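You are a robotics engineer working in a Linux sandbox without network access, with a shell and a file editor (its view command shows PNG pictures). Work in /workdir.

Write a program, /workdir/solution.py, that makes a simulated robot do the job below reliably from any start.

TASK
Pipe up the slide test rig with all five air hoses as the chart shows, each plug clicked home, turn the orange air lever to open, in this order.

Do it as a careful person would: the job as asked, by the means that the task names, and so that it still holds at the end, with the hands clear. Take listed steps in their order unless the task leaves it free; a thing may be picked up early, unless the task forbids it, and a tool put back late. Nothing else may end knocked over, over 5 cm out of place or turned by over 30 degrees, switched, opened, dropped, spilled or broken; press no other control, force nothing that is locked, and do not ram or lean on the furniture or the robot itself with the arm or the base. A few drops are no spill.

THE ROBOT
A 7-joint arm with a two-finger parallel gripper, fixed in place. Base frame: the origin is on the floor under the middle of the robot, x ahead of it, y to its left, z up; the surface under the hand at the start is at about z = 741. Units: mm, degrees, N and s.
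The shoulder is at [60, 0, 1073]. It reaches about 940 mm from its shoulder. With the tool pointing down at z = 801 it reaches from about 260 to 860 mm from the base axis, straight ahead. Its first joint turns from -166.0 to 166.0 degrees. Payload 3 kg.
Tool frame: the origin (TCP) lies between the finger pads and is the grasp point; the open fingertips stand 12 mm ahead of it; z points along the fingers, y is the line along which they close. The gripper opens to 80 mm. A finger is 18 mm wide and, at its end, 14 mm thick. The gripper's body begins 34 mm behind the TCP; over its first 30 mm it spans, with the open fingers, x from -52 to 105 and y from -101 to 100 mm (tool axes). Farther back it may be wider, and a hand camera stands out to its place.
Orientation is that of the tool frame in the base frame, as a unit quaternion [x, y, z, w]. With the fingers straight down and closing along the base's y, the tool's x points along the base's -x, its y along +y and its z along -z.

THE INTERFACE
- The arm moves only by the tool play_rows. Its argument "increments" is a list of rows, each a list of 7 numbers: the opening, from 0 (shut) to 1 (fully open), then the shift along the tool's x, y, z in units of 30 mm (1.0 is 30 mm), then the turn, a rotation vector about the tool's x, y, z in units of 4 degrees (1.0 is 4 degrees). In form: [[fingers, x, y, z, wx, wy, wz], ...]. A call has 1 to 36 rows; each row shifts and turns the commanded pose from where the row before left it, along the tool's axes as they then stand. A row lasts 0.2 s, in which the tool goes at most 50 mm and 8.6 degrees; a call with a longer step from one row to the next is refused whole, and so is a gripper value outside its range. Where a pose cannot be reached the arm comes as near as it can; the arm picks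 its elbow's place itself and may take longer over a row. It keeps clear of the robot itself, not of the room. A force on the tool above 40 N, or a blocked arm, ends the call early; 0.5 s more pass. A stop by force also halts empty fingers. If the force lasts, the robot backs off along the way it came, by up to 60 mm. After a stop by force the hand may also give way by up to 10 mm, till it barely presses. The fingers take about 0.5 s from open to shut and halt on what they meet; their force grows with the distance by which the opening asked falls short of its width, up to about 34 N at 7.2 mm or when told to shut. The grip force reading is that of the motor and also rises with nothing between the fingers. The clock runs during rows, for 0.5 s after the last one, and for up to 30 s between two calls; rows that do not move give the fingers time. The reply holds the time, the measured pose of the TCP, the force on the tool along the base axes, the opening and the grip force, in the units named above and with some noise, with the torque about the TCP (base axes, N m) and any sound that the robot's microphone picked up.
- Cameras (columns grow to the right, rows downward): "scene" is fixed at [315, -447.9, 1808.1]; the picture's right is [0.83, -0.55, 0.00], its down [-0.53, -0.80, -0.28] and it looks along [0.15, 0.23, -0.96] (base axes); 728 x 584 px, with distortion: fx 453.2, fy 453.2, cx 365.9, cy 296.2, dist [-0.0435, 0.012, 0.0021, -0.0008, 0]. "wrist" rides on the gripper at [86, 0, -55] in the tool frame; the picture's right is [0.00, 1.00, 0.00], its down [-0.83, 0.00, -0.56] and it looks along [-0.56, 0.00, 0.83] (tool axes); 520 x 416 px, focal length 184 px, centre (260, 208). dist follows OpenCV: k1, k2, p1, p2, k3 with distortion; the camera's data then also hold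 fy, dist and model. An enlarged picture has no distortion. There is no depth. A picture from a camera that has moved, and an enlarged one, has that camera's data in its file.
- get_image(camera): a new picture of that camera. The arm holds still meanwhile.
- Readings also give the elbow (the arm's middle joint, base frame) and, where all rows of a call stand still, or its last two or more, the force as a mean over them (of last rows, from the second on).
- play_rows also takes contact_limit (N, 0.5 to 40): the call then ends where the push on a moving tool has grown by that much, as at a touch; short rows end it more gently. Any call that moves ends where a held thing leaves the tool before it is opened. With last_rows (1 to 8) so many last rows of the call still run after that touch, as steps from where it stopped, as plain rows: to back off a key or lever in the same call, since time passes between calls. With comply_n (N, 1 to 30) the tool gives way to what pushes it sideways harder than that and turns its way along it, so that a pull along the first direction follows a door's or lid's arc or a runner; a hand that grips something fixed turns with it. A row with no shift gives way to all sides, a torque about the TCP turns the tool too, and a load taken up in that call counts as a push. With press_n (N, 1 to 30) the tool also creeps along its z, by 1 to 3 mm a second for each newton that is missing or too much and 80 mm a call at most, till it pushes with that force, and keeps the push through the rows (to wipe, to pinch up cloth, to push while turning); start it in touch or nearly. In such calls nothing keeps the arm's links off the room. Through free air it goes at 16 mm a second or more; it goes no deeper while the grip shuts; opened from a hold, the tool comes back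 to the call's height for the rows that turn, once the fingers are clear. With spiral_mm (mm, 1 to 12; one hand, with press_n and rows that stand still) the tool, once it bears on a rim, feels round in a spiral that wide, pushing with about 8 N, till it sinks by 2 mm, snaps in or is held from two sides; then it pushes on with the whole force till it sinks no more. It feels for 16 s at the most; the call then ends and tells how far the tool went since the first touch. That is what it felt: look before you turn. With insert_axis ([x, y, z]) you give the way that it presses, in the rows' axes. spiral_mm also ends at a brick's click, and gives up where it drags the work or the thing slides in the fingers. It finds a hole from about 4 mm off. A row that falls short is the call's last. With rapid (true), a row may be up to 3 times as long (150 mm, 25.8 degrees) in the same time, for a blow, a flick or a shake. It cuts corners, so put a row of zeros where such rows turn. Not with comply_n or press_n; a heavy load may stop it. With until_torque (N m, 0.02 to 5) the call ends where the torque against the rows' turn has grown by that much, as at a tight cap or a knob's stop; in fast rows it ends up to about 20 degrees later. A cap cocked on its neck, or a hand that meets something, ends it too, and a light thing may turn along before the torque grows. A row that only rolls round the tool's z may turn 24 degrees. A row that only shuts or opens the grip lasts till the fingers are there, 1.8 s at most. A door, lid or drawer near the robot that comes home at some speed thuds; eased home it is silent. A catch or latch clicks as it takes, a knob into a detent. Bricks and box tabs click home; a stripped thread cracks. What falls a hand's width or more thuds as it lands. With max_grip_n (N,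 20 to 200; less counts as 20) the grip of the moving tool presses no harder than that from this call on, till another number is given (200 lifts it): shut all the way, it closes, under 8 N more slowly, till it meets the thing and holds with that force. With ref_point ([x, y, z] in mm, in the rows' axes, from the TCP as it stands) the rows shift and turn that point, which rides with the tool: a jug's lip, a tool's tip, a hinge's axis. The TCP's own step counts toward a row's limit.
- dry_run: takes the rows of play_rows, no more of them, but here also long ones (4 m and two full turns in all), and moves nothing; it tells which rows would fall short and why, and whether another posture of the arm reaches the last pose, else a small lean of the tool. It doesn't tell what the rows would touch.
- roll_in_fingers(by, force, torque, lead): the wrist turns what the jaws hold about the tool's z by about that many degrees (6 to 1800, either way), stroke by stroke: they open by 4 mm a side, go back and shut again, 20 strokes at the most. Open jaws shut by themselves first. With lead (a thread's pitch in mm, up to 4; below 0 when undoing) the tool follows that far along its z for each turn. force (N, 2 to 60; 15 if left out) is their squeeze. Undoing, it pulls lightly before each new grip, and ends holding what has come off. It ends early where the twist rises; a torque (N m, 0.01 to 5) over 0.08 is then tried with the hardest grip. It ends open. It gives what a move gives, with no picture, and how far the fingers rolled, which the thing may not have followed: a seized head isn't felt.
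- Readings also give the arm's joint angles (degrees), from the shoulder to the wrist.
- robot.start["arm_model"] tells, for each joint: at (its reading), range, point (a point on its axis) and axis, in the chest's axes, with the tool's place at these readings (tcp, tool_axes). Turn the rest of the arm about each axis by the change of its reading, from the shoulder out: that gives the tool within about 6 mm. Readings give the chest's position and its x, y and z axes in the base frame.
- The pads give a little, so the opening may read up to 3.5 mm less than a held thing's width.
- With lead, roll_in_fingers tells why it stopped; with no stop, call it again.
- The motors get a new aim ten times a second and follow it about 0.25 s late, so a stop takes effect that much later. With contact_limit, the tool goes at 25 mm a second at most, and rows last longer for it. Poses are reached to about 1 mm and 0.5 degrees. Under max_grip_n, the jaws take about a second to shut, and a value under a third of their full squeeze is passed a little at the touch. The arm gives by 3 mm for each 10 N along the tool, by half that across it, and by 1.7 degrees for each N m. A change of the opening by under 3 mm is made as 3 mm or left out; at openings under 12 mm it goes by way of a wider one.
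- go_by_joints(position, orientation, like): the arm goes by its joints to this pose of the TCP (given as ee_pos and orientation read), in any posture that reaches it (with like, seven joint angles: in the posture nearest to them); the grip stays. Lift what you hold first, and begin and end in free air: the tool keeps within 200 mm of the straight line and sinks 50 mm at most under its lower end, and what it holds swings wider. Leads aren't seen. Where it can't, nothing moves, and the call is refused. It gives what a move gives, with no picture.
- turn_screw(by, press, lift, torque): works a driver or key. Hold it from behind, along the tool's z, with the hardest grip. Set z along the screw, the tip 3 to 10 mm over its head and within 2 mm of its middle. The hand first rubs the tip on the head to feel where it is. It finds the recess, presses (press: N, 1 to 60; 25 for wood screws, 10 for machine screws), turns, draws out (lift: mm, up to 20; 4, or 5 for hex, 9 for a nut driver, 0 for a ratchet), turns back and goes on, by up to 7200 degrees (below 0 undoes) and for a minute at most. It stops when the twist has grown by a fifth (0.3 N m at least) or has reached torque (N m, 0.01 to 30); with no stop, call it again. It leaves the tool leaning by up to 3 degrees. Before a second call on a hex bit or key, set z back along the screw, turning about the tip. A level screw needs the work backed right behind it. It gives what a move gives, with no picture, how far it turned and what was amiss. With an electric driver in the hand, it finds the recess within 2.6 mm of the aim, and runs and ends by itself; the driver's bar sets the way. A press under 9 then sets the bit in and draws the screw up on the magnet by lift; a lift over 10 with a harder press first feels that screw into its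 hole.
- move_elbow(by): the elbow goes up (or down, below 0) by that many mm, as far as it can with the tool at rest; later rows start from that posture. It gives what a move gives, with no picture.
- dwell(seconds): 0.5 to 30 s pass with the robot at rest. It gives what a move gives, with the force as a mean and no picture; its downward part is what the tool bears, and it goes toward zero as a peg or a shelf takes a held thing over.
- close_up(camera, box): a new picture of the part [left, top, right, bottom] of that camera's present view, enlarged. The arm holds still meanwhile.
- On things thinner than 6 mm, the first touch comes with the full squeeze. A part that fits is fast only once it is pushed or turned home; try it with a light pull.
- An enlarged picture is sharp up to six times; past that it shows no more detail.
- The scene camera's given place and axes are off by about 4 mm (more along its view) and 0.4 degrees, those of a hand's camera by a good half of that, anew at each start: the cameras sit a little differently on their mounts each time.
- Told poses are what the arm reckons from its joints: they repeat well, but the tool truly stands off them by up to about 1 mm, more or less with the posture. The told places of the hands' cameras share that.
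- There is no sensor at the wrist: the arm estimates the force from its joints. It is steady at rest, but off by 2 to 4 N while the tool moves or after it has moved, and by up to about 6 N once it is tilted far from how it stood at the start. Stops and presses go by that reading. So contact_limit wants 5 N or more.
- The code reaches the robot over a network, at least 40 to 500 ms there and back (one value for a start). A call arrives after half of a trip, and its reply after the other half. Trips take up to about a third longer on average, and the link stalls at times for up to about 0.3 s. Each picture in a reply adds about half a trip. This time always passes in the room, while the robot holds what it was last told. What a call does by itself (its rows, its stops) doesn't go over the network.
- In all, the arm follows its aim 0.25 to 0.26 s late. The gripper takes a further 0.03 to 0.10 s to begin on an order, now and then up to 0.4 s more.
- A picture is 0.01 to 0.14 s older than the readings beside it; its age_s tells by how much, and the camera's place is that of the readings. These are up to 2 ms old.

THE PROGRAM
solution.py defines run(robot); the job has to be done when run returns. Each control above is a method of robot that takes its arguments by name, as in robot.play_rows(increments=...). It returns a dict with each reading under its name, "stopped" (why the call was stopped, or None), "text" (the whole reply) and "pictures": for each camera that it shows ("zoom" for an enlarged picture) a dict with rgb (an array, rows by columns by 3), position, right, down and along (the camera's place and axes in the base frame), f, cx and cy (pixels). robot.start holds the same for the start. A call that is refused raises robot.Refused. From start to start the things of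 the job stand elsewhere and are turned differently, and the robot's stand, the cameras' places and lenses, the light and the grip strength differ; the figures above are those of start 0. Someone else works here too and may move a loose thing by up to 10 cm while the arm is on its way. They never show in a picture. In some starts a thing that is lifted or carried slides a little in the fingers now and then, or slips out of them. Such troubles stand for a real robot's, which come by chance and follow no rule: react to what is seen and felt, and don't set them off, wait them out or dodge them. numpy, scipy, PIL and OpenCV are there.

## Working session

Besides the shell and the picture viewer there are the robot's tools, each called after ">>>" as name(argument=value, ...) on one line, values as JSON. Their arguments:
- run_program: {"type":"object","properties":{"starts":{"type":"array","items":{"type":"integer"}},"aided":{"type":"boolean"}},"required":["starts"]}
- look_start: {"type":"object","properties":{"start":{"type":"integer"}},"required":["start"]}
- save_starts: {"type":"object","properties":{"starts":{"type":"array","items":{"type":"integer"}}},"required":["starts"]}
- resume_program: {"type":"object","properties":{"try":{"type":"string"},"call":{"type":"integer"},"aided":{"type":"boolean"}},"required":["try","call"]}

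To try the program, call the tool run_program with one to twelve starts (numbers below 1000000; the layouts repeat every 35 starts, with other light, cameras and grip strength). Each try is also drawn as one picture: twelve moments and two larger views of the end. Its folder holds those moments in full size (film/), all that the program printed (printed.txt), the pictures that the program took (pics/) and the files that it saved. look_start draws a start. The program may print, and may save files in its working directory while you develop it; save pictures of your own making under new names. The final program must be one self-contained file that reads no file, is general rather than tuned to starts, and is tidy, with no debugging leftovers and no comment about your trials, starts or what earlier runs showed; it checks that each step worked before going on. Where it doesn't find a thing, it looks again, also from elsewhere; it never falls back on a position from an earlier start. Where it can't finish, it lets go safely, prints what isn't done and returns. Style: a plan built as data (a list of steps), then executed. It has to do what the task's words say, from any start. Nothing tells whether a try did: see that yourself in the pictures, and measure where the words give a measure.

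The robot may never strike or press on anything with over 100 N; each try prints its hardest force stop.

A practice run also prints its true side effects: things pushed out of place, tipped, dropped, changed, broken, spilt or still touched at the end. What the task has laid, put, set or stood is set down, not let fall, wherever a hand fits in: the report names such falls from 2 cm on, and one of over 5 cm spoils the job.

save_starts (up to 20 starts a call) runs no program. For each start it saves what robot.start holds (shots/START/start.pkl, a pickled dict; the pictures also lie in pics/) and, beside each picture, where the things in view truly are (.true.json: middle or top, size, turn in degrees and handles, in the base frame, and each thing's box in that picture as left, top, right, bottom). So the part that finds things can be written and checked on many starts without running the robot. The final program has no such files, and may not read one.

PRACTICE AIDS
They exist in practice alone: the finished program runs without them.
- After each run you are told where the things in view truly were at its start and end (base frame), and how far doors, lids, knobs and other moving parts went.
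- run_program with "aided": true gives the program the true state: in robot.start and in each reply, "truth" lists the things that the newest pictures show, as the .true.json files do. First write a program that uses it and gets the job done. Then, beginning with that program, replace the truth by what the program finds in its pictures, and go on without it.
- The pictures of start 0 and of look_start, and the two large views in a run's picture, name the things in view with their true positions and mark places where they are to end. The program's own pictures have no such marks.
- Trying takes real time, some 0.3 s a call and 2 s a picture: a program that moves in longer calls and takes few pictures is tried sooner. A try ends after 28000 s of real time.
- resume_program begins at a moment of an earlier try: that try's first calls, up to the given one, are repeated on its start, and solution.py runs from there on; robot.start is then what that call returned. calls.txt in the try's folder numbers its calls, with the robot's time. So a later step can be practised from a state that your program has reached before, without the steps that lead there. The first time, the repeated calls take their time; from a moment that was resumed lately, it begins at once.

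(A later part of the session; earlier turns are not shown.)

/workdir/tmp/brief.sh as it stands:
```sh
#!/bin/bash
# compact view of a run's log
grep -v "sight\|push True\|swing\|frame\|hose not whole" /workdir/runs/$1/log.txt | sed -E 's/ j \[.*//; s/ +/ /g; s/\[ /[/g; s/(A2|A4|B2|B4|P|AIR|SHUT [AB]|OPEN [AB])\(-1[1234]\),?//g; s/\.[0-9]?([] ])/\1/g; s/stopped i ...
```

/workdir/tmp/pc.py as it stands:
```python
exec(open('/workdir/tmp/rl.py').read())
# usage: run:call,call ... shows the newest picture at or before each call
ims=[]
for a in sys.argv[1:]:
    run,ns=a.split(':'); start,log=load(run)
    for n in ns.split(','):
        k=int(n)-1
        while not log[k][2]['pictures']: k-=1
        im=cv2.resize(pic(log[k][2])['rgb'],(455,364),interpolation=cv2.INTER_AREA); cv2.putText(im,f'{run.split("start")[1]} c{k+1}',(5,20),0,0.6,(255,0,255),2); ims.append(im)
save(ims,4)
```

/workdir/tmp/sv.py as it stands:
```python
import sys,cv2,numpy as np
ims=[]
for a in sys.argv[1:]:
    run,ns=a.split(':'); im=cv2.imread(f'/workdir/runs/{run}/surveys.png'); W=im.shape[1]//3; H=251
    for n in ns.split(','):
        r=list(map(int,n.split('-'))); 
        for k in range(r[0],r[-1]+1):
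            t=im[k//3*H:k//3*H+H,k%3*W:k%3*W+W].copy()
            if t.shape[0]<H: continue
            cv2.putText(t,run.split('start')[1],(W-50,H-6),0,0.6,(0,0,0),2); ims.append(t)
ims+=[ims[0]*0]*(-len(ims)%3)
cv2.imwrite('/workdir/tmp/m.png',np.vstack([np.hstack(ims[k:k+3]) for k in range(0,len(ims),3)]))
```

View /workdir/tmp/m.png

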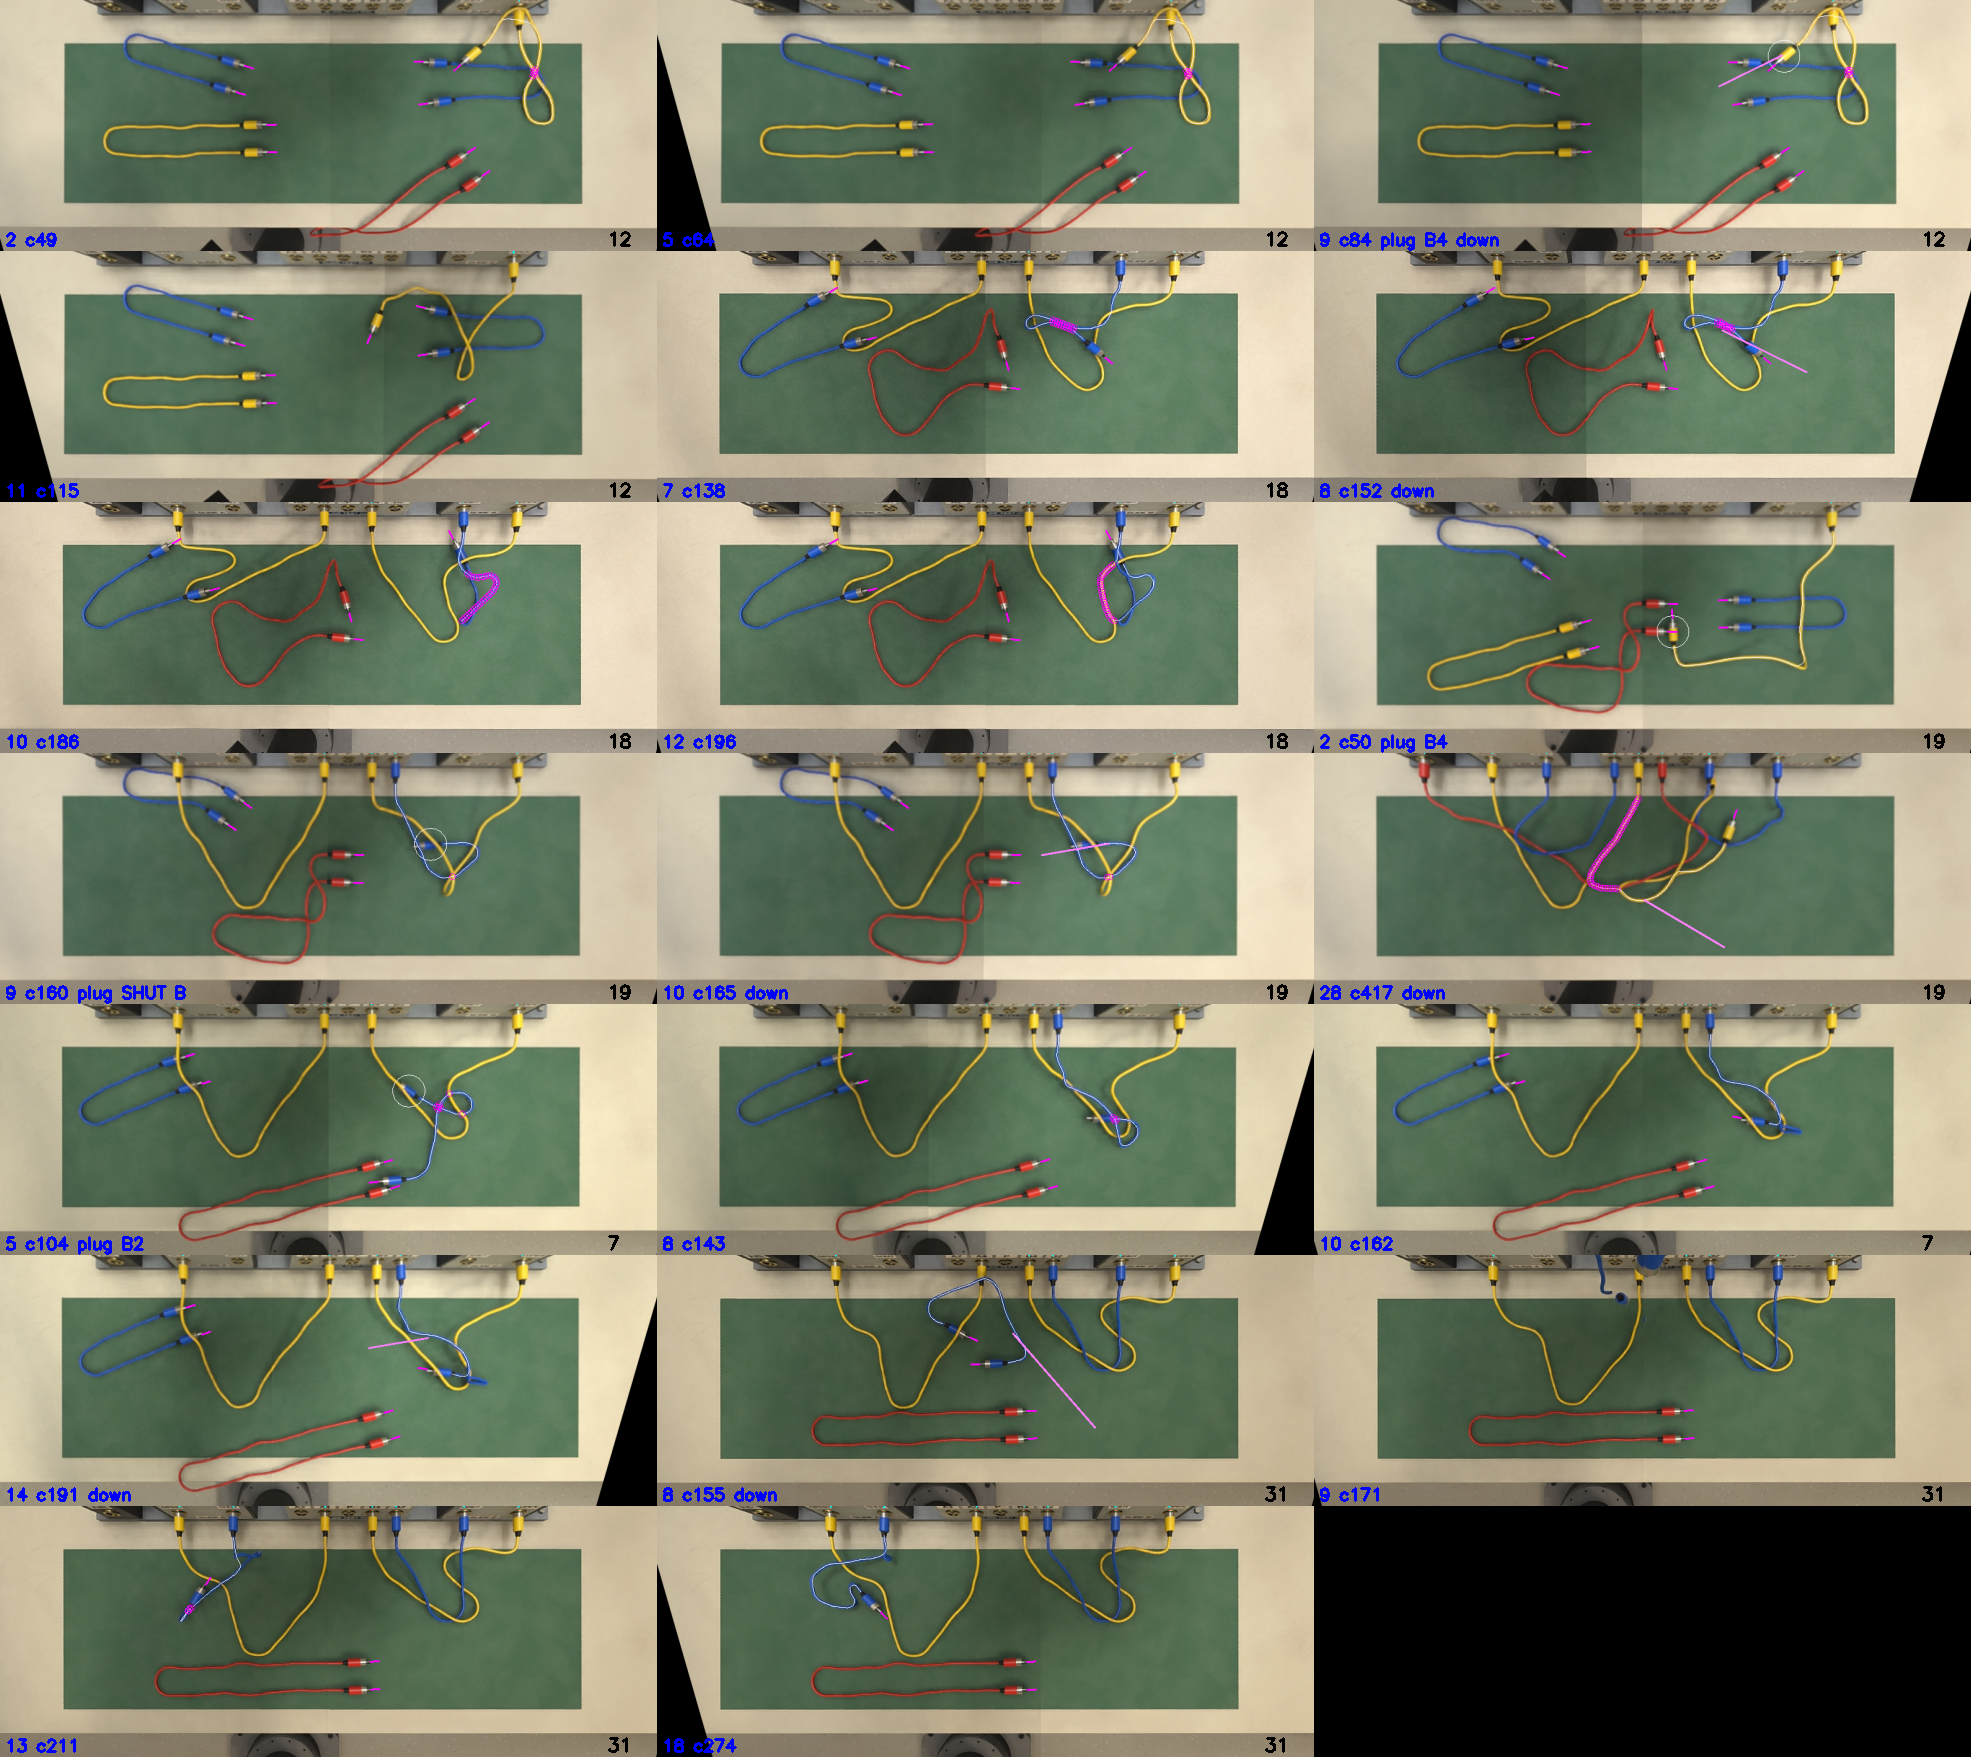

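```bash
cd /workdir; cat src/b_vision.py
```

```text
# ------------------------------------------------------------------ vision

def ramp(values, low, high):
    return np.clip((values - low) / (high - low), 0.0, 1.0)


def lookup(image, pixels):
    """Interpolated values of an image at (column, row) places; 0 outside."""
    return ndimage.map_coordinates(image, [pixels[..., 1], pixels[..., 0]], order=1)


class Camera:
    """Where a picture was taken from; `mount` corrects the camera's told place."""

    def __init__(self, picture, frame, mount=np.zeros(6)):
        told = np.array([picture[key] for key in ("right", "down", "along")], float)
        self.eye = frame.from_base(np.array(picture["position"]) + mount[:3] @ told)
        self.axes = Rotation.from_rotvec(mount[3:], degrees=True).as_matrix() @ told @ frame.axes
        self.focal = picture["f"]
        self.centre = np.array([picture["cx"], picture["cy"]]) - 0.5
        self.distortion = picture.get("dist")

    def project(self, points):
        local = (points - self.eye) @ self.axes.T
        flat = local[..., :2] / np.maximum(local[..., 2:], 1.0)
        if self.distortion is not None:
            radius = np.minimum((flat ** 2).sum(axis=-1, keepdims=True), 1.5)
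            flat = flat * (1 + self.distortion[0] * radius + self.distortion[1] * radius ** 2)
        return flat * self.focal + self.centre

    def cast(self, points, z):
        """Where the lines of sight through these points meet the level z."""
        rays = points - self.eye
        return (self.eye + rays * (z - self.eye[2]) / rays[..., 2:])[..., :2]


class View(Camera):
    """A picture, with maps of how much each pixel looks like each material."""

    def __init__(self, picture, frame, mount=np.zeros(6)):
        super().__init__(picture, frame, mount)
        self.picture = picture
        red, green, blue = cv2.split(cv2.GaussianBlur(picture["rgb"].astype(np.float32), (0, 0), 0.7))
        top = np.maximum(np.maximum(red, green), blue) + 10.0
        low = np.minimum(np.minimum(red, green), blue) + 10.0
        self.light = np.log(top)
        self.maps = {"blue": ramp((blue - np.maximum(red, green)) / top, 0.10, 0.38),
                     "red": ramp((red - np.maximum(green, blue)) / top, 0.25, 0.55),
                     "yellow": ramp((np.minimum(red, green) - blue) / top, 0.30, 0.58),
                     "orange": ramp(np.minimum((red - green) / top, (red - blue) / top - 0.25), 0.15, 0.3),
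                     "green": ramp((green - np.maximum(red, blue)) / top, 0.06, 0.16),
                     "grey": ramp(low / top, 0.50, 0.68),
                     "seen": np.ones_like(top)}
        self.maps["black"] = ramp(self.light - np.median(self.light), -0.25, -0.65)

    def sample(self, name, points):
        return lookup(self.maps[name], self.project(points))


def find_mat(view):
    """The rig's frame, roughly, from the green mat in a view given in the base frame."""
    cell = 6.0
    grid = mesh(np.arange(-400, 1250, cell), np.arange(-1050, 1050, cell))
    green = view.sample("green", at_height(grid, TABLE_Z))
    best = (0.0, None)
    for yaw in np.arange(-90.0, 90.0, 3.0):
        local = mesh(*[np.arange(-80, 81) * cell] * 2) @ Frame(yaw=yaw).axes[:2, :2]
        beyond = (np.abs(local) - MAT_HALF).max(axis=-1)
        kernel = (beyond < 0) - 2.0 * ((beyond > 10) & (beyond < 40))
        fit = cv2.filter2D(green, -1, kernel.astype(np.float32), borderType=cv2.BORDER_CONSTANT)
        if fit.max() > best[0]:
            best = (fit.max(), [*grid[np.unravel_index(fit.argmax(), fit.shape)], yaw])
    if best[0] * cell ** 2 < 0.35 * 4 * MAT_HALF.prod():
        return None
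    steps = np.linspace(-0.97, 0.97, 24)
    rim = np.vstack([lattice([-1, 1], steps), lattice(steps[::2], [-1, 1])])
    outward = np.trunc(rim)

    def contrast(rows):
        total = 0.0
        for offset in (-8.0, -2.0, 2.0, 8.0):
            a, u = (rim * MAT_HALF + offset * outward).T
            points = (rows[:, None, :2] + a[:, None] * unit(rows[:, None, 2])
                      + u[:, None] * unit(rows[:, None, 2] + 90))
            total = total - np.sign(offset) * view.sample("green", at_height(points, TABLE_Z)).mean(axis=1)
        return total

    (x, y, yaw), _ = maximise(contrast, best[1], [8, 8, 1.5])
    if unit(yaw) @ [x, y] < 0:
        yaw += 180.0
    return Frame(x, y, wrap(yaw)).moved(*-MAT_CENTRE, 0.0)


def bore_contrast(view, places):
    """How much darker a bore at each place would be than its rim, all the way round."""
    circle = np.insert(unit(np.arange(0, 360, 22.5)), 0, 0.0, axis=1)
    rim, edge, core = (lookup(view.light, view.project(places[..., None, :] + radius * circle))
                       for radius in (3.65, 2.75, 1.2))
    step = rim - (2 * edge + core) / 3
    return step.mean(axis=-1) - 0.5 * step.std(axis=-1)


def find_port_row(view):
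    """The shift along a and u that brings the valve block's five ports to where they are seen."""
    shifts = lattice(np.arange(-30, 30, 1.0), np.arange(-22, 22, 0.7), [0])
    row = lattice([0], [u for u in PORTS.values() if abs(u) < 100], [PORT_Z])
    contrast = np.clip(bore_contrast(view, shifts[:, None] + row), -0.2, 0.6).mean(axis=1)
    return shifts[contrast.argmax(), :2] if contrast.max() > 0.2 else None


def find_bore(view, u, within):
    """The place on the rig's face where the bore of the port near u is seen, or None."""
    steps = np.arange(-within, within + 0.1, 0.5)
    places = lattice([0], u + steps, PORT_Z + steps)
    start = places[bore_contrast(view, places).argmax()]
    place, contrast = maximise(lambda rows: bore_contrast(view, rows), start, [0, 0.3, 0.3], 4, 80)
    return place if contrast > 0.15 else None


def adjust(frame, mount, sightings):
    """The rig's frame and the camera's mount that best fit (picture, port's u, pixel) sightings."""
    def misfit(values):
        trial = frame.moved(*values[:4])
        errors = [(Camera(picture, trial, values[4:]).project(np.array([0, u, PORT_Z])) - pixel)
                  * 1000.0 / picture["f"] for picture, u, pixel in sightings]
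        return np.concatenate([*errors, [trial.origin[2] / 1.5], values[4:7] / 2.5, values[7:] / 0.3])

    fit = optimize.least_squares(misfit, np.r_[0, 0, 0, 0, mount], loss="soft_l1", x_scale="jac")
    return frame.moved(*fit.x[:4]), fit.x[4:], np.median(np.abs(fit.fun))


def plug_points(view, poses, points):
    """Places on plugs from rows of (distance toward the tip, radius, angle from the side in view)."""
    centre, axis = poses[:, None, :3], plug_axis(poses)[:, None]
    side = np.cross(axis, view.eye - centre)
    side /= length(side)[..., None]
    near, across = (points[:, 1:2] * unit(points[:, 2])).T
    return centre + points[:, :1] * axis + near[:, None] * np.cross(side, axis) + across[:, None] * side


PLUG_PARTS = {"body": lattice([-12, -7, -2, 3], [6.5], [-55, -20, 20, 55]),
              "flank": lattice([-12, -7, -2, 3], [8.5], [-90, 90]),
              "sleeve": lattice([8, 11.5], [6.5], [-45, -15, 15, 45]),
              "boot": lattice([-21, -19], [3.3], [-30, 0, 30]),
              "hose": lattice([-28, -26], [2.2], [0])}


def plug_likeness(view, colour, poses):
    """How well plugs at these poses match the picture, from 0 to 1."""
    def share(name, part):
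        return view.sample(name, plug_points(view, poses, PLUG_PARTS[part])).mean(axis=1)

    body = share(colour, "body")
    sleeve = (share("grey", "sleeve") + 1 - share(colour, "sleeve") - share("green", "sleeve")) / 2
    boot = (share("black", "boot") + 1 - share(colour, "boot")) / 2
    outline = (share(colour, "hose") + 1 - share(colour, "flank")) / 2
    return (body ** 2 * np.prod(0.2 + 0.8 * np.clip([sleeve, boot, outline], 0, 1), axis=0)) ** 0.4


def plug_outline(view, pose, held):
    """Points just inside and just outside the visible outline of a plug's coloured body."""
    to_eye = view.eye - pose[:3]
    along = to_eye @ plug_axis(pose)
    aside = np.sqrt(to_eye @ to_eye - along ** 2)
    gap = max(0.3, 2.0 * length(to_eye) / view.focal)
    lengthwise = np.array([gap * length(to_eye) / aside, 0, 0])
    radial = np.array([0, gap, 0])
    arc = np.linspace(-55, 55, 9)
    grazing = np.degrees(np.arccos(6.5 / aside))
    parts = [(lattice([5.5], [6.35], arc), lengthwise),
             (lattice([-13.8] if held else np.linspace(-13, 4, 6), [6.35], [-grazing, grazing]), radial)]
    if along < -1.2 * aside:
        flanks = np.arange(90, 141, 7.0)
        parts += [(lattice([-14], [6.33], np.r_[flanks, -flanks]), radial),
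                  (lattice([-15], [4.2], np.linspace(-90, 90, 9)), -radial)]
    else:
        parts += [(lattice([-15], [5.0 if along < -15 else 6.0], arc), -lengthwise)]
    return (np.vstack([points - step for points, step in parts]),
            np.vstack([points + step for points, step in parts]))


def fit_plug(view, colour, pose, spread, held=False):
    """The pose near the given one whose outline fits best, and how sharp that fit is (0 to 1)."""
    inner, outer = plug_outline(view, pose, held)
    start, spread = np.array(pose, float), np.array(spread, float)
    scale = view.focal / length(view.eye - pose[:3])
    for blur, share in ((0.5 * spread[:3].max() * scale, 1.0), (1.2, 0.4)):
        image = cv2.GaussianBlur(view.maps[colour], (0, 0), blur)

        def contrast(poses):
            inside, outside = (lookup(image, view.project(plug_points(view, poses, points)))
                               for points in (inner, outer))
            stray = (((poses - start) / np.maximum(spread, 1e-3)) ** 2).sum(axis=1)
            return (inside - outside).mean(axis=1) - 0.002 * stray / blur

        pose, sharpness = maximise(contrast, pose, spread * share, 10)
    return pose, sharpness


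class Sheet:
    """A view laid flat on the table, one cell to the millimetre."""

    def __init__(self, view, low, high):
        self.view, self.low = view, np.array(low, float)
        points = at_height(mesh(np.arange(low[0], high[0]), np.arange(low[1], high[1])), HOSE_Z)
        pixels = view.project(points).astype(np.float32)
        self.maps = {name: cv2.remap(view.maps[name], pixels, None, cv2.INTER_LINEAR)
                     for name in (*HOSE_LENGTH, "seen")}

    def other_than(self, colour):
        return sum(self.maps[name] for name in HOSE_LENGTH if name != colour)

    def cells(self, points):
        return (points - self.low)[..., ::-1]

    def read(self, image, points):
        return lookup(image, self.cells(points))

    def draw(self, image, points, width, value):
        line = np.round(self.cells(points) * 8).astype(np.int32)
        cv2.polylines(image, [line], False, value, int(width), shift=3)


def find_plugs(sheet, colour):
    """The poses of the plugs of one colour that lie on the table."""
    view, tint, plugs = sheet.view, sheet.maps[colour].copy(), []
    for _ in range(16):
        bulk = cv2.GaussianBlur(tint, (0, 0), 4.5)
        if bulk.max() < 0.55:
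            break
        peak = np.unravel_index(bulk.argmax(), bulk.shape) + sheet.low
        trials = lattice(peak[0] + np.arange(-6, 7, 3), peak[1] + np.arange(-6, 7, 3),
                         [PLUG_Z], np.arange(-180, 180, 15), [0])
        trials[:, :2] += 5.0 * unit(trials[:, 3])
        pose, likeness = maximise(lambda poses: plug_likeness(view, colour, poses),
                                  trials[plug_likeness(view, colour, trials).argmax()], [1.5, 1.5, 0, 8, 0], 4, 120)
        if likeness > 0.7 and pose[0] < -8 and all(length(pose[:2] - other[:2]) > 10 for other in plugs):
            plugs.append(fit_plug(view, colour, pose, [1, 1, 0, 3, 0])[0])
            sheet.draw(tint, pose[:2] + np.array([[-11.0], [1.0]]) * unit(pose[3]), 13, 0.0)
        else:
            sheet.draw(tint, np.array([peak, peak]), 12, 0.0)
    return plugs


def trace_hose(sheet, colour, start, heading, goals, limit=np.inf, step=4.0):
    """Follow a hose from a plug's boot by a beam search.

    `goals` are the (place, heading) of the other boots. Gives the cheapest path to each goal
    that is reached, as {index: (cost, path)}, and under None the part that is clearly seen.
    """
    own = cv2.GaussianBlur(sheet.maps[colour], (0, 0), 1.2)
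    others = sheet.other_than(colour)
    for place, toward in goals:
        body = place + np.array([[12.0], [32.0]]) * unit(toward)
        sheet.draw(own, body, 15, 0.0)
        sheet.draw(others, body, 15, 1.0)
    toll = np.minimum(1.0 - np.minimum(own / 0.85, 1.0), 1.0 - 0.45 * np.minimum(others, 1.0))
    turns = np.array([-36, -22, -12, -5, 0, 5, 12, 22, 36.0])
    paths, headings, costs, doubled = np.array([[start]]), np.array([heading]), np.zeros(1), np.zeros(1)
    results = {None: (0.0, paths[0])}
    full = HOSE_LENGTH[colour]
    for count in range(1, int(min(1.2 * full, limit) / step)):
        parent = np.repeat(np.arange(len(paths)), len(turns))
        turn = np.tile(turns, len(paths))
        headings = headings[parent] + turn
        tips = paths[parent, -1] + step * unit(headings)
        costs = costs[parent] + 1.0 - sheet.read(1.0 - toll, tips) + 1.6 * (turn / 36) ** 2
        order = np.argsort(costs)
        keys = np.round(at_height(tips / 2.5, headings / 20))[order] @ [1e6, 1e3, 1]
        keep = order[np.sort(np.unique(keys, return_index=True)[1])[:240]]
        paths = np.concatenate([paths[parent[keep]], tips[keep, None]], axis=1)
        on_itself = length(paths[:, :-5] - paths[:, -1:]).min(axis=1, initial=np.inf) < 3.5
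        doubled = (doubled[parent[keep]] + 1) * on_itself
        headings, costs = headings[keep], costs[keep] + 0.9 * (doubled > 4)
        if count * step < full and costs[0] - 0.5 * count < results[None][0]:
            results[None] = (costs[0] - 0.5 * count, paths[0])
        for index, (place, toward) in enumerate(goals):
            arrived = (length(paths[:, -1] - place) < 5) & (np.abs(wrap(headings - toward)) < 60)
            if arrived.any() and count * step > 0.5 * full:
                cost = costs[arrived.argmax()] + max(0.1 * (count * step - full), 0.18 * (full - count * step))
                if cost < results.get(index, (0.45 * full / step,))[0]:
                    results[index] = (cost, paths[arrived.argmax()])
    return results


@dataclass(eq=False)
class End:
    """One plug of a hose, and the port that it sits in, if any."""
    pose: np.ndarray
    port: str = None
    seen: bool = True

    def point(self, along):
        return self.pose[:3] + along * plug_axis(self.pose)


@dataclass(eq=False)
class Hose:
    """`path` runs from the first end's boot to the last one's; `whole` if it was seen all the way.

    `covered` marks the nodes of the path that another strand lies across.
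    """
    colour: str
    ends: list
    path: np.ndarray
    whole: bool
    covered: np.ndarray = None

    @property
    def arcs(self):
        return np.r_[0, np.cumsum(length(np.diff(self.path, axis=0)))]

    def node(self, end):
        return 0 if end is self.ends[0] else len(self.path) - 1

    def slack(self, end):
        """The length of hose from this end to each node."""
        return np.abs(self.arcs - self.arcs[self.node(end)])

    def least_slack(self, end):
        """The same, allowing that the trace may have changed strands where the hose meets itself."""
        slack = self.slack(end)
        nearest = np.where(length(self.path[:, None] - self.path) < 14, slack, np.inf).min(axis=1)
        return (nearest + np.abs(slack[:, None] - slack)).min(axis=1)

    def leaving(self, end):
        return self.path if end is self.ends[0] else self.path[::-1]


def retrace(sheet, hose, node):
    """The stretch of a hose about one node of its path, in a new view, and that node's number in it."""
    known = hose.path[max(node - 2, 0):node + 3]
    tint = cv2.GaussianBlur(sheet.maps[hose.colour], (0, 0), 1.5)
    shifts = lattice(np.arange(-15, 16), np.arange(-15, 16))
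    match = sheet.read(tint, known + shifts[:, None]).mean(axis=1)
    best = (match - 0.01 * length(shifts)).argmax()
    if match[best] < 0.5:
        raise Setback(f"the {hose.colour} hose is no longer where it was")
    back, onward = (trace_hose(sheet, hose.colour, hose.path[node] + shifts[best],
                               bearing(known[-1] - known[0]) + turn, [], 44)[None][1] for turn in (180, 0))
    return np.vstack([back[::-1], onward[1:]]), len(back) - 1


def seated_pose(port):
    return np.array([SEATED_A, PORTS[port], PORT_Z, 0.0, 0.0])


def find_in_port(view, colour, port):
    """The pose of a plug of this colour that sticks in the port, or None."""
    trials = seated_pose(port) + lattice(np.arange(-10, 3, 2), [-1.5, 0, 1.5], [0], [0], [0])
    likeness = view.sample(colour, plug_points(view, trials, PLUG_PARTS["body"])).mean(axis=1)
    likeness += plug_likeness(view, colour, trials)
    if likeness.max() < 1.3:
        return None
    pose, sharpness = fit_plug(view, colour, trials[likeness.argmax()], [1.5, 1, 0, 1, 0])
    return pose if sharpness > 0.25 else None


def pair_ends(sheet, colour, ends, joined):
    """The hoses that these plugs belong to; `joined` holds the sets of two ports that a hose is known to join."""
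    boots = [sheet.view.cast(end.point(-PLUG_HALF - 1), HOSE_Z) for end in ends]
    traces, links = [], []
    for index, end in enumerate(ends):
        goals = [(boot, other.pose[3]) for boot, other in zip(boots, ends)]
        traces.append(trace_hose(sheet, colour, boots[index], end.pose[3] + 180, goals))
        links += [(cost, index, other, path) for other, (cost, path) in traces[-1].items()
                  if other not in (None, index)]
    for index, other in itertools.combinations(range(len(ends)), 2):
        first, second = traces[index][None][1], traces[other][None][1]
        path = np.vstack([first, second[::-1]])
        known = {ends[index].port, ends[other].port} in joined
        if known or length(np.diff(path, axis=0)).sum() < 1.15 * HOSE_LENGTH[colour]:
            links.append((1000 + length(first[-1] - second[-1]), index, other, path))
    hoses, free = [], set(range(len(ends)))
    links.sort(key=lambda link: ({ends[link[1]].port, ends[link[2]].port} not in joined, link[0]))
    for cost, index, other, path in links:
        if {index, other} <= free:
            free -= {index, other}
            hoses.append(Hose(colour, [ends[index], ends[other]], path, cost < 1000))
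    for index in free:
        path = traces[index][None][1]
        heading = bearing(path[-1] - path[max(len(path) - 4, 0)])
        hidden = End(np.r_[path[-1] + PLUG_HALF * unit(heading), PLUG_Z, heading, 0], seen=False)
        hoses.append(Hose(colour, [ends[index], hidden], path, False))
    return hoses


class Scene:
    """The plugs and hoses in one view of the table; `ports` gives the colour for each port."""

    def __init__(self, view, low, high, ports):
        self.sheet = Sheet(view, low, high)
        self.ends = {colour: [] for colour in HOSE_LENGTH}
        for port, colour in ports.items():
            pose = find_in_port(view, colour, port)
            if pose is not None:
                self.ends[colour].append(End(pose, port))
        for colour, ends in self.ends.items():
            taken = [view.cast(end.pose[:3], PLUG_Z) for end in ends]
            ends += [End(pose) for pose in find_plugs(self.sheet, colour)
                     if all(length(pose[:2] - place) > 14 for place in taken)]

    def hoses(self, colour, joined):
        hoses = pair_ends(self.sheet, colour, self.ends[colour], joined)
        for hose in hoses:
            hose.covered = self.sheet.read(self.sheet.other_than(colour), hose.path) > 0.5
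            for other in hoses:
                touching = length(hose.path[:, None] - other.path) < 5
                if other is hose:
                    touching &= np.abs(hose.arcs[:, None] - hose.arcs) > 40
                hose.covered |= touching.any(axis=1)
        return hoses

    def clutter(self, colour, own_path, own_ends=()):
        """A map of what lies on the table, but for the given part of a hose; plugs weigh more."""
        sheet = self.sheet
        own = sheet.maps[colour].copy()
        sheet.draw(own, own_path, 9, 0.0)
        for end in own_ends:
            sheet.draw(own, np.array([end.point(-17)[:2], end.point(5)[:2]]), 19, 0.0)
        image = np.minimum(own + sheet.other_than(colour), 1.0)
        for end in itertools.chain(*self.ends.values()):
            if end.port is None and end not in own_ends:
                sheet.draw(image, np.array([end.point(-20)[:2], end.point(20)[:2]]), 5, 3.0)
                sheet.draw(image, np.array([end.point(-10)[:2], end.point(9)[:2]]), 12, 3.0)
        return image
```

```bash
cd /workdir; grep -n "sight" runs/024_start17/log.txt | sed -n '11,18p' | cut -c1-150;  grep -n "sight\|properly" runs/024_start10/log.txt | cut -c1-150; python3 tmp/pc.py 024_start17:436,440,460,486 024_start10:253,321,343 024_start15:481
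```

```text
104:[561s c313]   sight [ 6.2  0.  -9.1  0.   2.1] tilt 17 bore [0.1 0.1] w 11.6
114:[621s c345]   sight [  8.5  -0.5 -11.1  -0.2   1. ] tilt 9 bore [ 0.1 -0. ] w 11.6
138:[691s c386]   sight [ 6.6 -0.  -6.   0.4 -2.1] tilt 12 bore [ 0.1 -0.1] w 11.6
154:[776s c436]   sight [ 8.1 -0.  -9.3 -0.1 -1.6] tilt 12 bore [ 0.4 -1.4] w 11.6
156:[784s c440]   sight [ 6.2  0.2 -7.9  0.2  2.7] tilt 12 bore [ 0.4 -1.3] w 11.6
163:[818s c460]   sight [ 8.6 -0.  -9.7 -0.   8.3] tilt 12 bore [0. 0.] w 11.4
165:[828s c465]   sight [ 6.5 -0.1 -9.9  0.  11.1] tilt 12 bore [-0.9 -2. ] w 11.4
173:[863s c485]   sight [ 9.2  0.3 -9.4  0.3  1.3] tilt 12 bore [-0.3 -2.5] w 11.6
7:[41s c24]   sight [ 6.8 -0.2 -9.8  0.4  1.4] tilt 12 bore [-0.1 -0.3] w 11.8
12:[73s c42]   sight [ 7.5  0.2 -9.3  0.4  0.7] tilt 12 bore [0.  0.1] w 11.6
18:[108s c61]   sight [10.4 -0.2 -9.9 -0.4  3.3] tilt 9 bore [ 0.  -0.3] w 11.6
23:[137s c79]   sight [10.4 -0.1 -9.2 -0.4  1.8] tilt 9 bore [ 0.2 -0.7] w 11.6
39:[231s c130]   sight [ 6.9  0.1 -9.1  0.3 -0.8] tilt 12 bore [0. 0.] w 11.6
44:[262s c148]   sight [ 7.9 -0.1 -9.4  0.4  1.1] tilt 12 bore [-0.   0.2] w 11.6
56:[327s c183]   sight [ 11.1  -0.2 -10.1  -0.5   2.5] tilt 5 bore [-0.1  0.3] w 11.6
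62:[362s c203]   sight [ 10.3  -0.3 -10.7   0.1   6.2] tilt 12 bore [-0.1 -0.3] w 11.2
78:[456s c253] !! P - AIR: the red plug is not to be seen properly in the jaws
82:[485s c270]   sight [15.6  0.1 -6.  -0.7  9.1] tilt 12 bore [ 0.2 -0.1] w 11.6
88:[512s c287]   sight [ 9.6  0.1 -8.9  0.2  1.6] tilt 12 bore [0.1 0. ] w 11.6
98:[573s c321] !! P - AIR: the red plug is not to be seen properly in the jaws
105:[618s c343] !! P - AIR: the red plug is not to be seen properly in the jaws
114:[676s c376]   sight [ 6.2 -0.2 -6.9 -0.5 -6.5] tilt 17 bore [ 0.  -0.1] w 11.6
```

View /workdir/tmp/m.png

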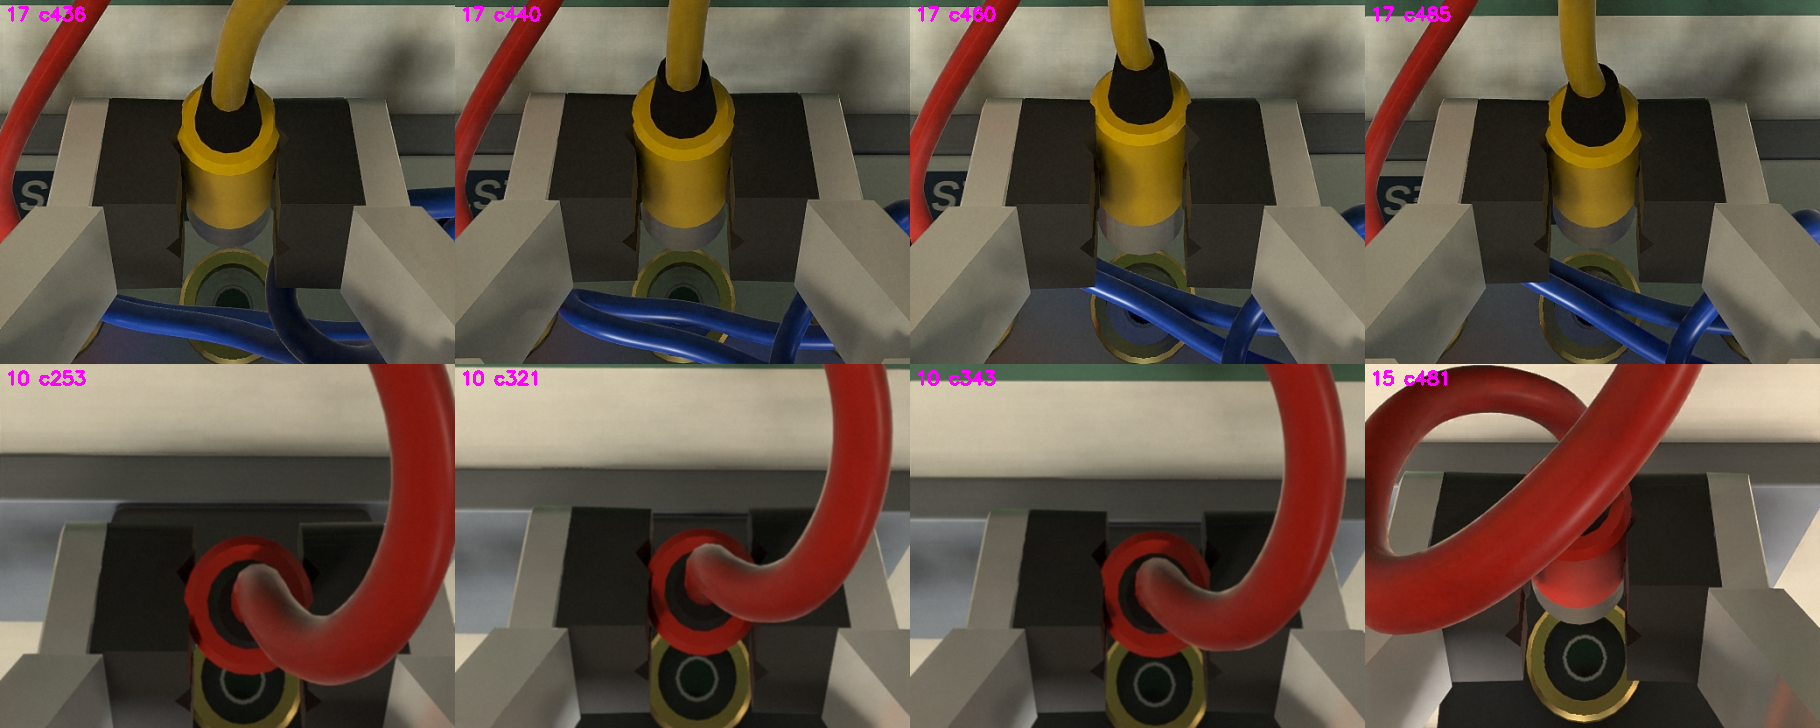

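```bash
cd /workdir; ls runs | cut -d_ -f1 | uniq -c | tr '\n' ' '; echo; grep -c "push False" runs/01[2-7]*/log.txt runs/02[34]*/log.txt 2>/dev/null | grep -v ":0"; cat runs/01[67]*/log.txt runs/02[34]*/log.txt | grep '!!' | sed -E 's/.*!! //; s/^[A-Z0-9 ]+ - [A-Z0-9 ]+: //; s/(red|blue|yellow) //' | cut -c1-60 | sort | uniq -c | sort -rn; for r in runs/01[0-7]_*; do [ -f $r/log.txt ] && echo -n "$(basename $r):$(grep -m1 -o 'PLUG [a-z]\|TUG [a-z]' $r/log.txt | tail -c2):$(grep -c '] survey' $r/log.txt):$(grep -c 'All five' $r/log.txt) "; done
```

```text
      1 002       1 004       1 005       1 006       1 007       1 008       4 009       3 010       1 011       1 012       1 013       1 014       4 015       8 016      12 017       1 018       1 019       1 020       1 021      12 022       2 023      12 024 
runs/017_start2/log.txt:1
runs/024_start16/log.txt:6
runs/024_start17/log.txt:43
     43 there is no room for the jaws
     34 the hose is no longer where it was
     30 the hose offers no hold
     30 All five hoses are plugged in and the air lever is open.
     22 the jaws are not cleanly on the hose
     22 the hand cannot get there
     14 A hose hangs on a finger; laying it off.
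     11 the plug is not where it was expected
     11 no hose is to be seen
      6 the plug is not to be seen properly in the jaws
      5 a finger came down on something
      2 Stopped: the hose could not be plugged into A4 and OPEN A. N
      1 the arm did not arrive (stopped in row 5: the held thing lef
      1 the arm did not arrive (None)
      1 Stopped: the hose could not be plugged into B2 and SHUT B. N
      1 Stopped: the hose could not be plugged into A2 and SHUT A. N
016_start1:y:22:1 016_start10:y:21:1 016_start11:y:20:1 016_start22:y:22:1 016_start24:y:26:1 016_start31:y:14:1 016_start6:y:18:1 016_start8:y:15:1 017_start0:y:13:1 017_start1:y:16:1 017_start10:y:30:0 017_start2:y:26:1 017_start20:y:16:1 017_start25:y:24:1 017_start26:y:28:0 017_start3:y:15:1 017_start30:y:17:1 017_start31:y:55:0 017_start4:y:34:1 017_start5:y:28:1 
```

```bash
cd /workdir; tmp/brief.sh 024_start16 150 | grep -v "changed by as much" | sed -E 's/ r:.*//' | sed -n '8,100p' | cut -c1-140; python3 tmp/sv.py 024_start16:2,3,4,5,6,7,16,17,18,19,20,21
```

```text
[76s c52] TUG yellow [array([-91.8, 13.3, -111])]
[91s c59] took cost 1 [-77 51 756 24 14 ] open 37 dz 0 w 2.4
[91s c59] set down [-152 -78 760 130 0 ]
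[106s c68] survey 3 b:(-113 158 -61),(-152 137 -61),(-59 -188 76),(-101 -178 77) y:(-126 -112 -50),(-142 33 -112)
[106s c68] TUG yellow [array([-126 , -111.6, -50])]
[118s c73] play_rows  9:  passed its limit at 40 N (the [] F [0.5, 0.0, 0]
[119s c75] took cost 0 [-151 -81 754 -56 0 ] open 17 dz 0 w 2.6
[119s c75] set down [-195 -81 760 -19 0 ]
[130s c84] survey 4 b:(-113 157 -61),(-152 136 -61),(-58 -188 75),(-101 -178 75) y:(-143 33 -109),(-160 -95 -16)
[130s c84] PLUG yellow A4 [-143 32 -109] cost 0 [-140 41 757 -94 12 ] False
[142s c90] took cost 0 [-141 40 757 -94 12 ] open 26 dz 0 w 11.6
[151s c94] push False -5:[-5 -0 -2 -0] 8:[0 -0 -27 5 ]
[167s c107] survey 5 b:(-114 157 -60),(-153 136 -61),(-59 -188 77),(-101 -178 74) y:(-129 -85 -122)
[167s c107] TUG yellow [array([-128.6, -84.9, -121])]
[180s c114] took cost 1 [-108 -50 754 56 0 ] open 17 dz 0 w 2.6
[180s c114] set down [-129 -12 760 104 0 ]
[193s c123] survey 6 b:(-114 157 -60),(-58 -188 75),(-152 136 -61),(-101 -178 76) y:(-122 -51 -74)
[193s c123] PLUG yellow OPEN A [-122 -51 -73] cost 0 [-124 -44 757 -73 12 ] False
[204s c129] took cost 0 [-124 -45 757 -72 12 ] open 21 dz -0 w 11.6
[222s c141] survey 7 b:(-113 158 -60),(-152 137 -60),(-101 -177 74),(-58 -188 78) y:
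[222s c141] TUG blue [array([-58.3, -187.8, 77]), array([-100.8, -177.4, 74 ])]
[236s c148] took cost 0 [-137 -309 754 79 0 ] open 17 dz -0 w 2.4
[236s c148] set down [-278 -360 760 46 0 ]
[249s c157] survey 8 b:(-145 -298 41),(-170 -279 44),(-113 157 -60),(-152 136 -62) y:
[249s c157] TUG blue [array([-170.2, -279.3, 43])]
[261s c164] took cost 0 [-227 -322 754 29 0 ] open 17 dz -0 w 2.7
[261s c164] set down [-297 -300 760 -8 0 ]
[272s c173] survey 9 b:(-226 -310 -11),(-145 -297 20),(-113 157 -60),(-152 136 -60) y:
[272s c173] TUG blue [array([-225.8, -310 , -10])]
[285s c180] took cost 0 [-264 -301 754 -17 0 ] open 17 dz 0 w 2.6
[285s c180] set down [-298 -274 760 -40 0 ]
[296s c189] survey 10 b:(-267 -299 -40),(-147 -296 14),(-114 158 -60),(-152 136 -62) y:
[296s c189] PLUG blue SHUT B [-146 -296 14] cost 1 [-153 -297 757 14 12 ] False
[308s c195] took cost 0 [-153 -296 757 14 12 ] open 21 dz -0 w 11.7
[323s c208] survey 11 b:(-254 -293 -74),(-114 157 -61),(-152 136 -61) y:
[323s c208] PLUG blue B2 [-253 -292 -74] cost 0 [-255 -286 757 -74 12 ] False
[336s c214] took cost 0 [-255 -286 757 -76 12 ] open 21 dz 0 w 11.7
[346s c218] push False -5:[-6 -0 -5 1] 8:[-2 -0 -29 7]
[352s c222] push False -5:[-6 -1 -5 0] 8:[-2 -0 -30 8]
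[354s c223] LAY READY
[354s c223] set down [-120 -55 756 0 10]
[365s c232] survey 12 b:(-113 158 -60),(-152 137 -60),(-115 -52 0) y:
[365s c232] PLUG blue B2 [-115 -52 0] cost 0 [-122 -52 757 0 12 ] False
[374s c238] took cost 0 [-122 -52 757 1 12 ] open 21 dz 0 w 11.4
[381s c242] push False -5:[-5 -1 -5 1] 8:[-0 -0 -26 8 ]
[388s c247] push False -5:[-5 -0 -5 0] 8:[-0 -1 -25 5] 11:[1 -3 -30 4]
[391s c248] LAY READY
[391s c248] set down [-138 -55 758 -0 8]
[404s c258] survey 13 b:(-113 158 -61),(-152 137 -61),(-131 -59 -13) y:
[404s c258] PLUG blue B2 [-131 -59 -12] cost 0 [-138 -57 757 -12 12 ] False
[415s c264] took cost 0 [-138 -57 757 -11 12 ] open 21 dz -0 w 11.6
[423s c269] push False -5:[-5 -0 -1 1] 8:[0 -0 -20 3] 11:[1 -0 -26 5]
[436s c281] survey 14 b:(-114 157 -61),(-152 136 -61) y:
[436s c281] PLUG blue SHUT A [-113 157 -60] cost 0 [-117 163 756 -60 9 ] False
[447s c287] took cost 0 [-117 162 756 -61 9 ] open 21 dz 0 w 11.6
[462s c299] survey 15 b:(-153 135 -58) y:
[462s c299] PLUG blue A2 [-152 135 -57] cost 0 [-156 141 756 -57 9 ] False
[473s c305] took cost 0 [-157 140 756 -58 9 ] open 21 dz -0 w 11.6
[488s c317] survey 16 b: y:
[488s c317] PLUG red AIR [-186 -0 -75] cost 1 [-187 3 757 -45 20 ] False
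[500s c323] took cost 1 [-187 3 757 -45 20 ] open 33 dz 1 w 11.4
[517s c335] survey 17 b: y:
[517s c335] PLUG red P [-231 -11 -76 ] cost 0 [-233 -4 756 -76 9 ] False
[528s c341] took cost 0 [-233 -5 756 -76 9 ] open 21 dz 0 w 11.6
[544s c353] survey 18 b: y:
[544s c353] PLUG yellow B4 [-66 -47 50] cost 33 [-67 -48 757 20 12 ] False
[550s c355] !! B4 - OPEN B: the yellow plug is not where it was expected
[553s c358] survey 19 b: y:
[553s c358] TUG yellow [array([-64.6, -44.7, 51])]
[565s c365] took cost 0 [-109 -94 754 43 0 ] open 17 dz -0 w 2.9
[565s c365] set down [-182 -96 760 -19 0 ]
[569s c366] play_rows None ['heard: pop'] F [-0.7, -0.5, 2]
[579s c375] survey 20 b: y:(-88 -167 -63)
[579s c375] TUG yellow [array([-87.9, -166.8, -62])]
[592s c382] took cost 0 [-123 -120 754 -35 0 ] open 17 dz 0 w 2.7
[592s c382] set down [-158 -92 760 -26 0 ]
[602s c391] survey 21 b: y:(-111 -126 -66)
[602s c391] PLUG yellow B4 [-110 -126 -65] cost 0 [-113 -119 757 -65 12 ] False
[614s c397] took cost 0 [-114 -120 757 -64 12 ] open 21 dz -0 w 11.6
[629s c409] survey 22 b: y:
[635s c411] lever 4.0
[649s c419] lever 89.0
[652s c420] !! All five hoses are plugged in and the air lever is open.
[652s c420] END real 606 cpu 82
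```

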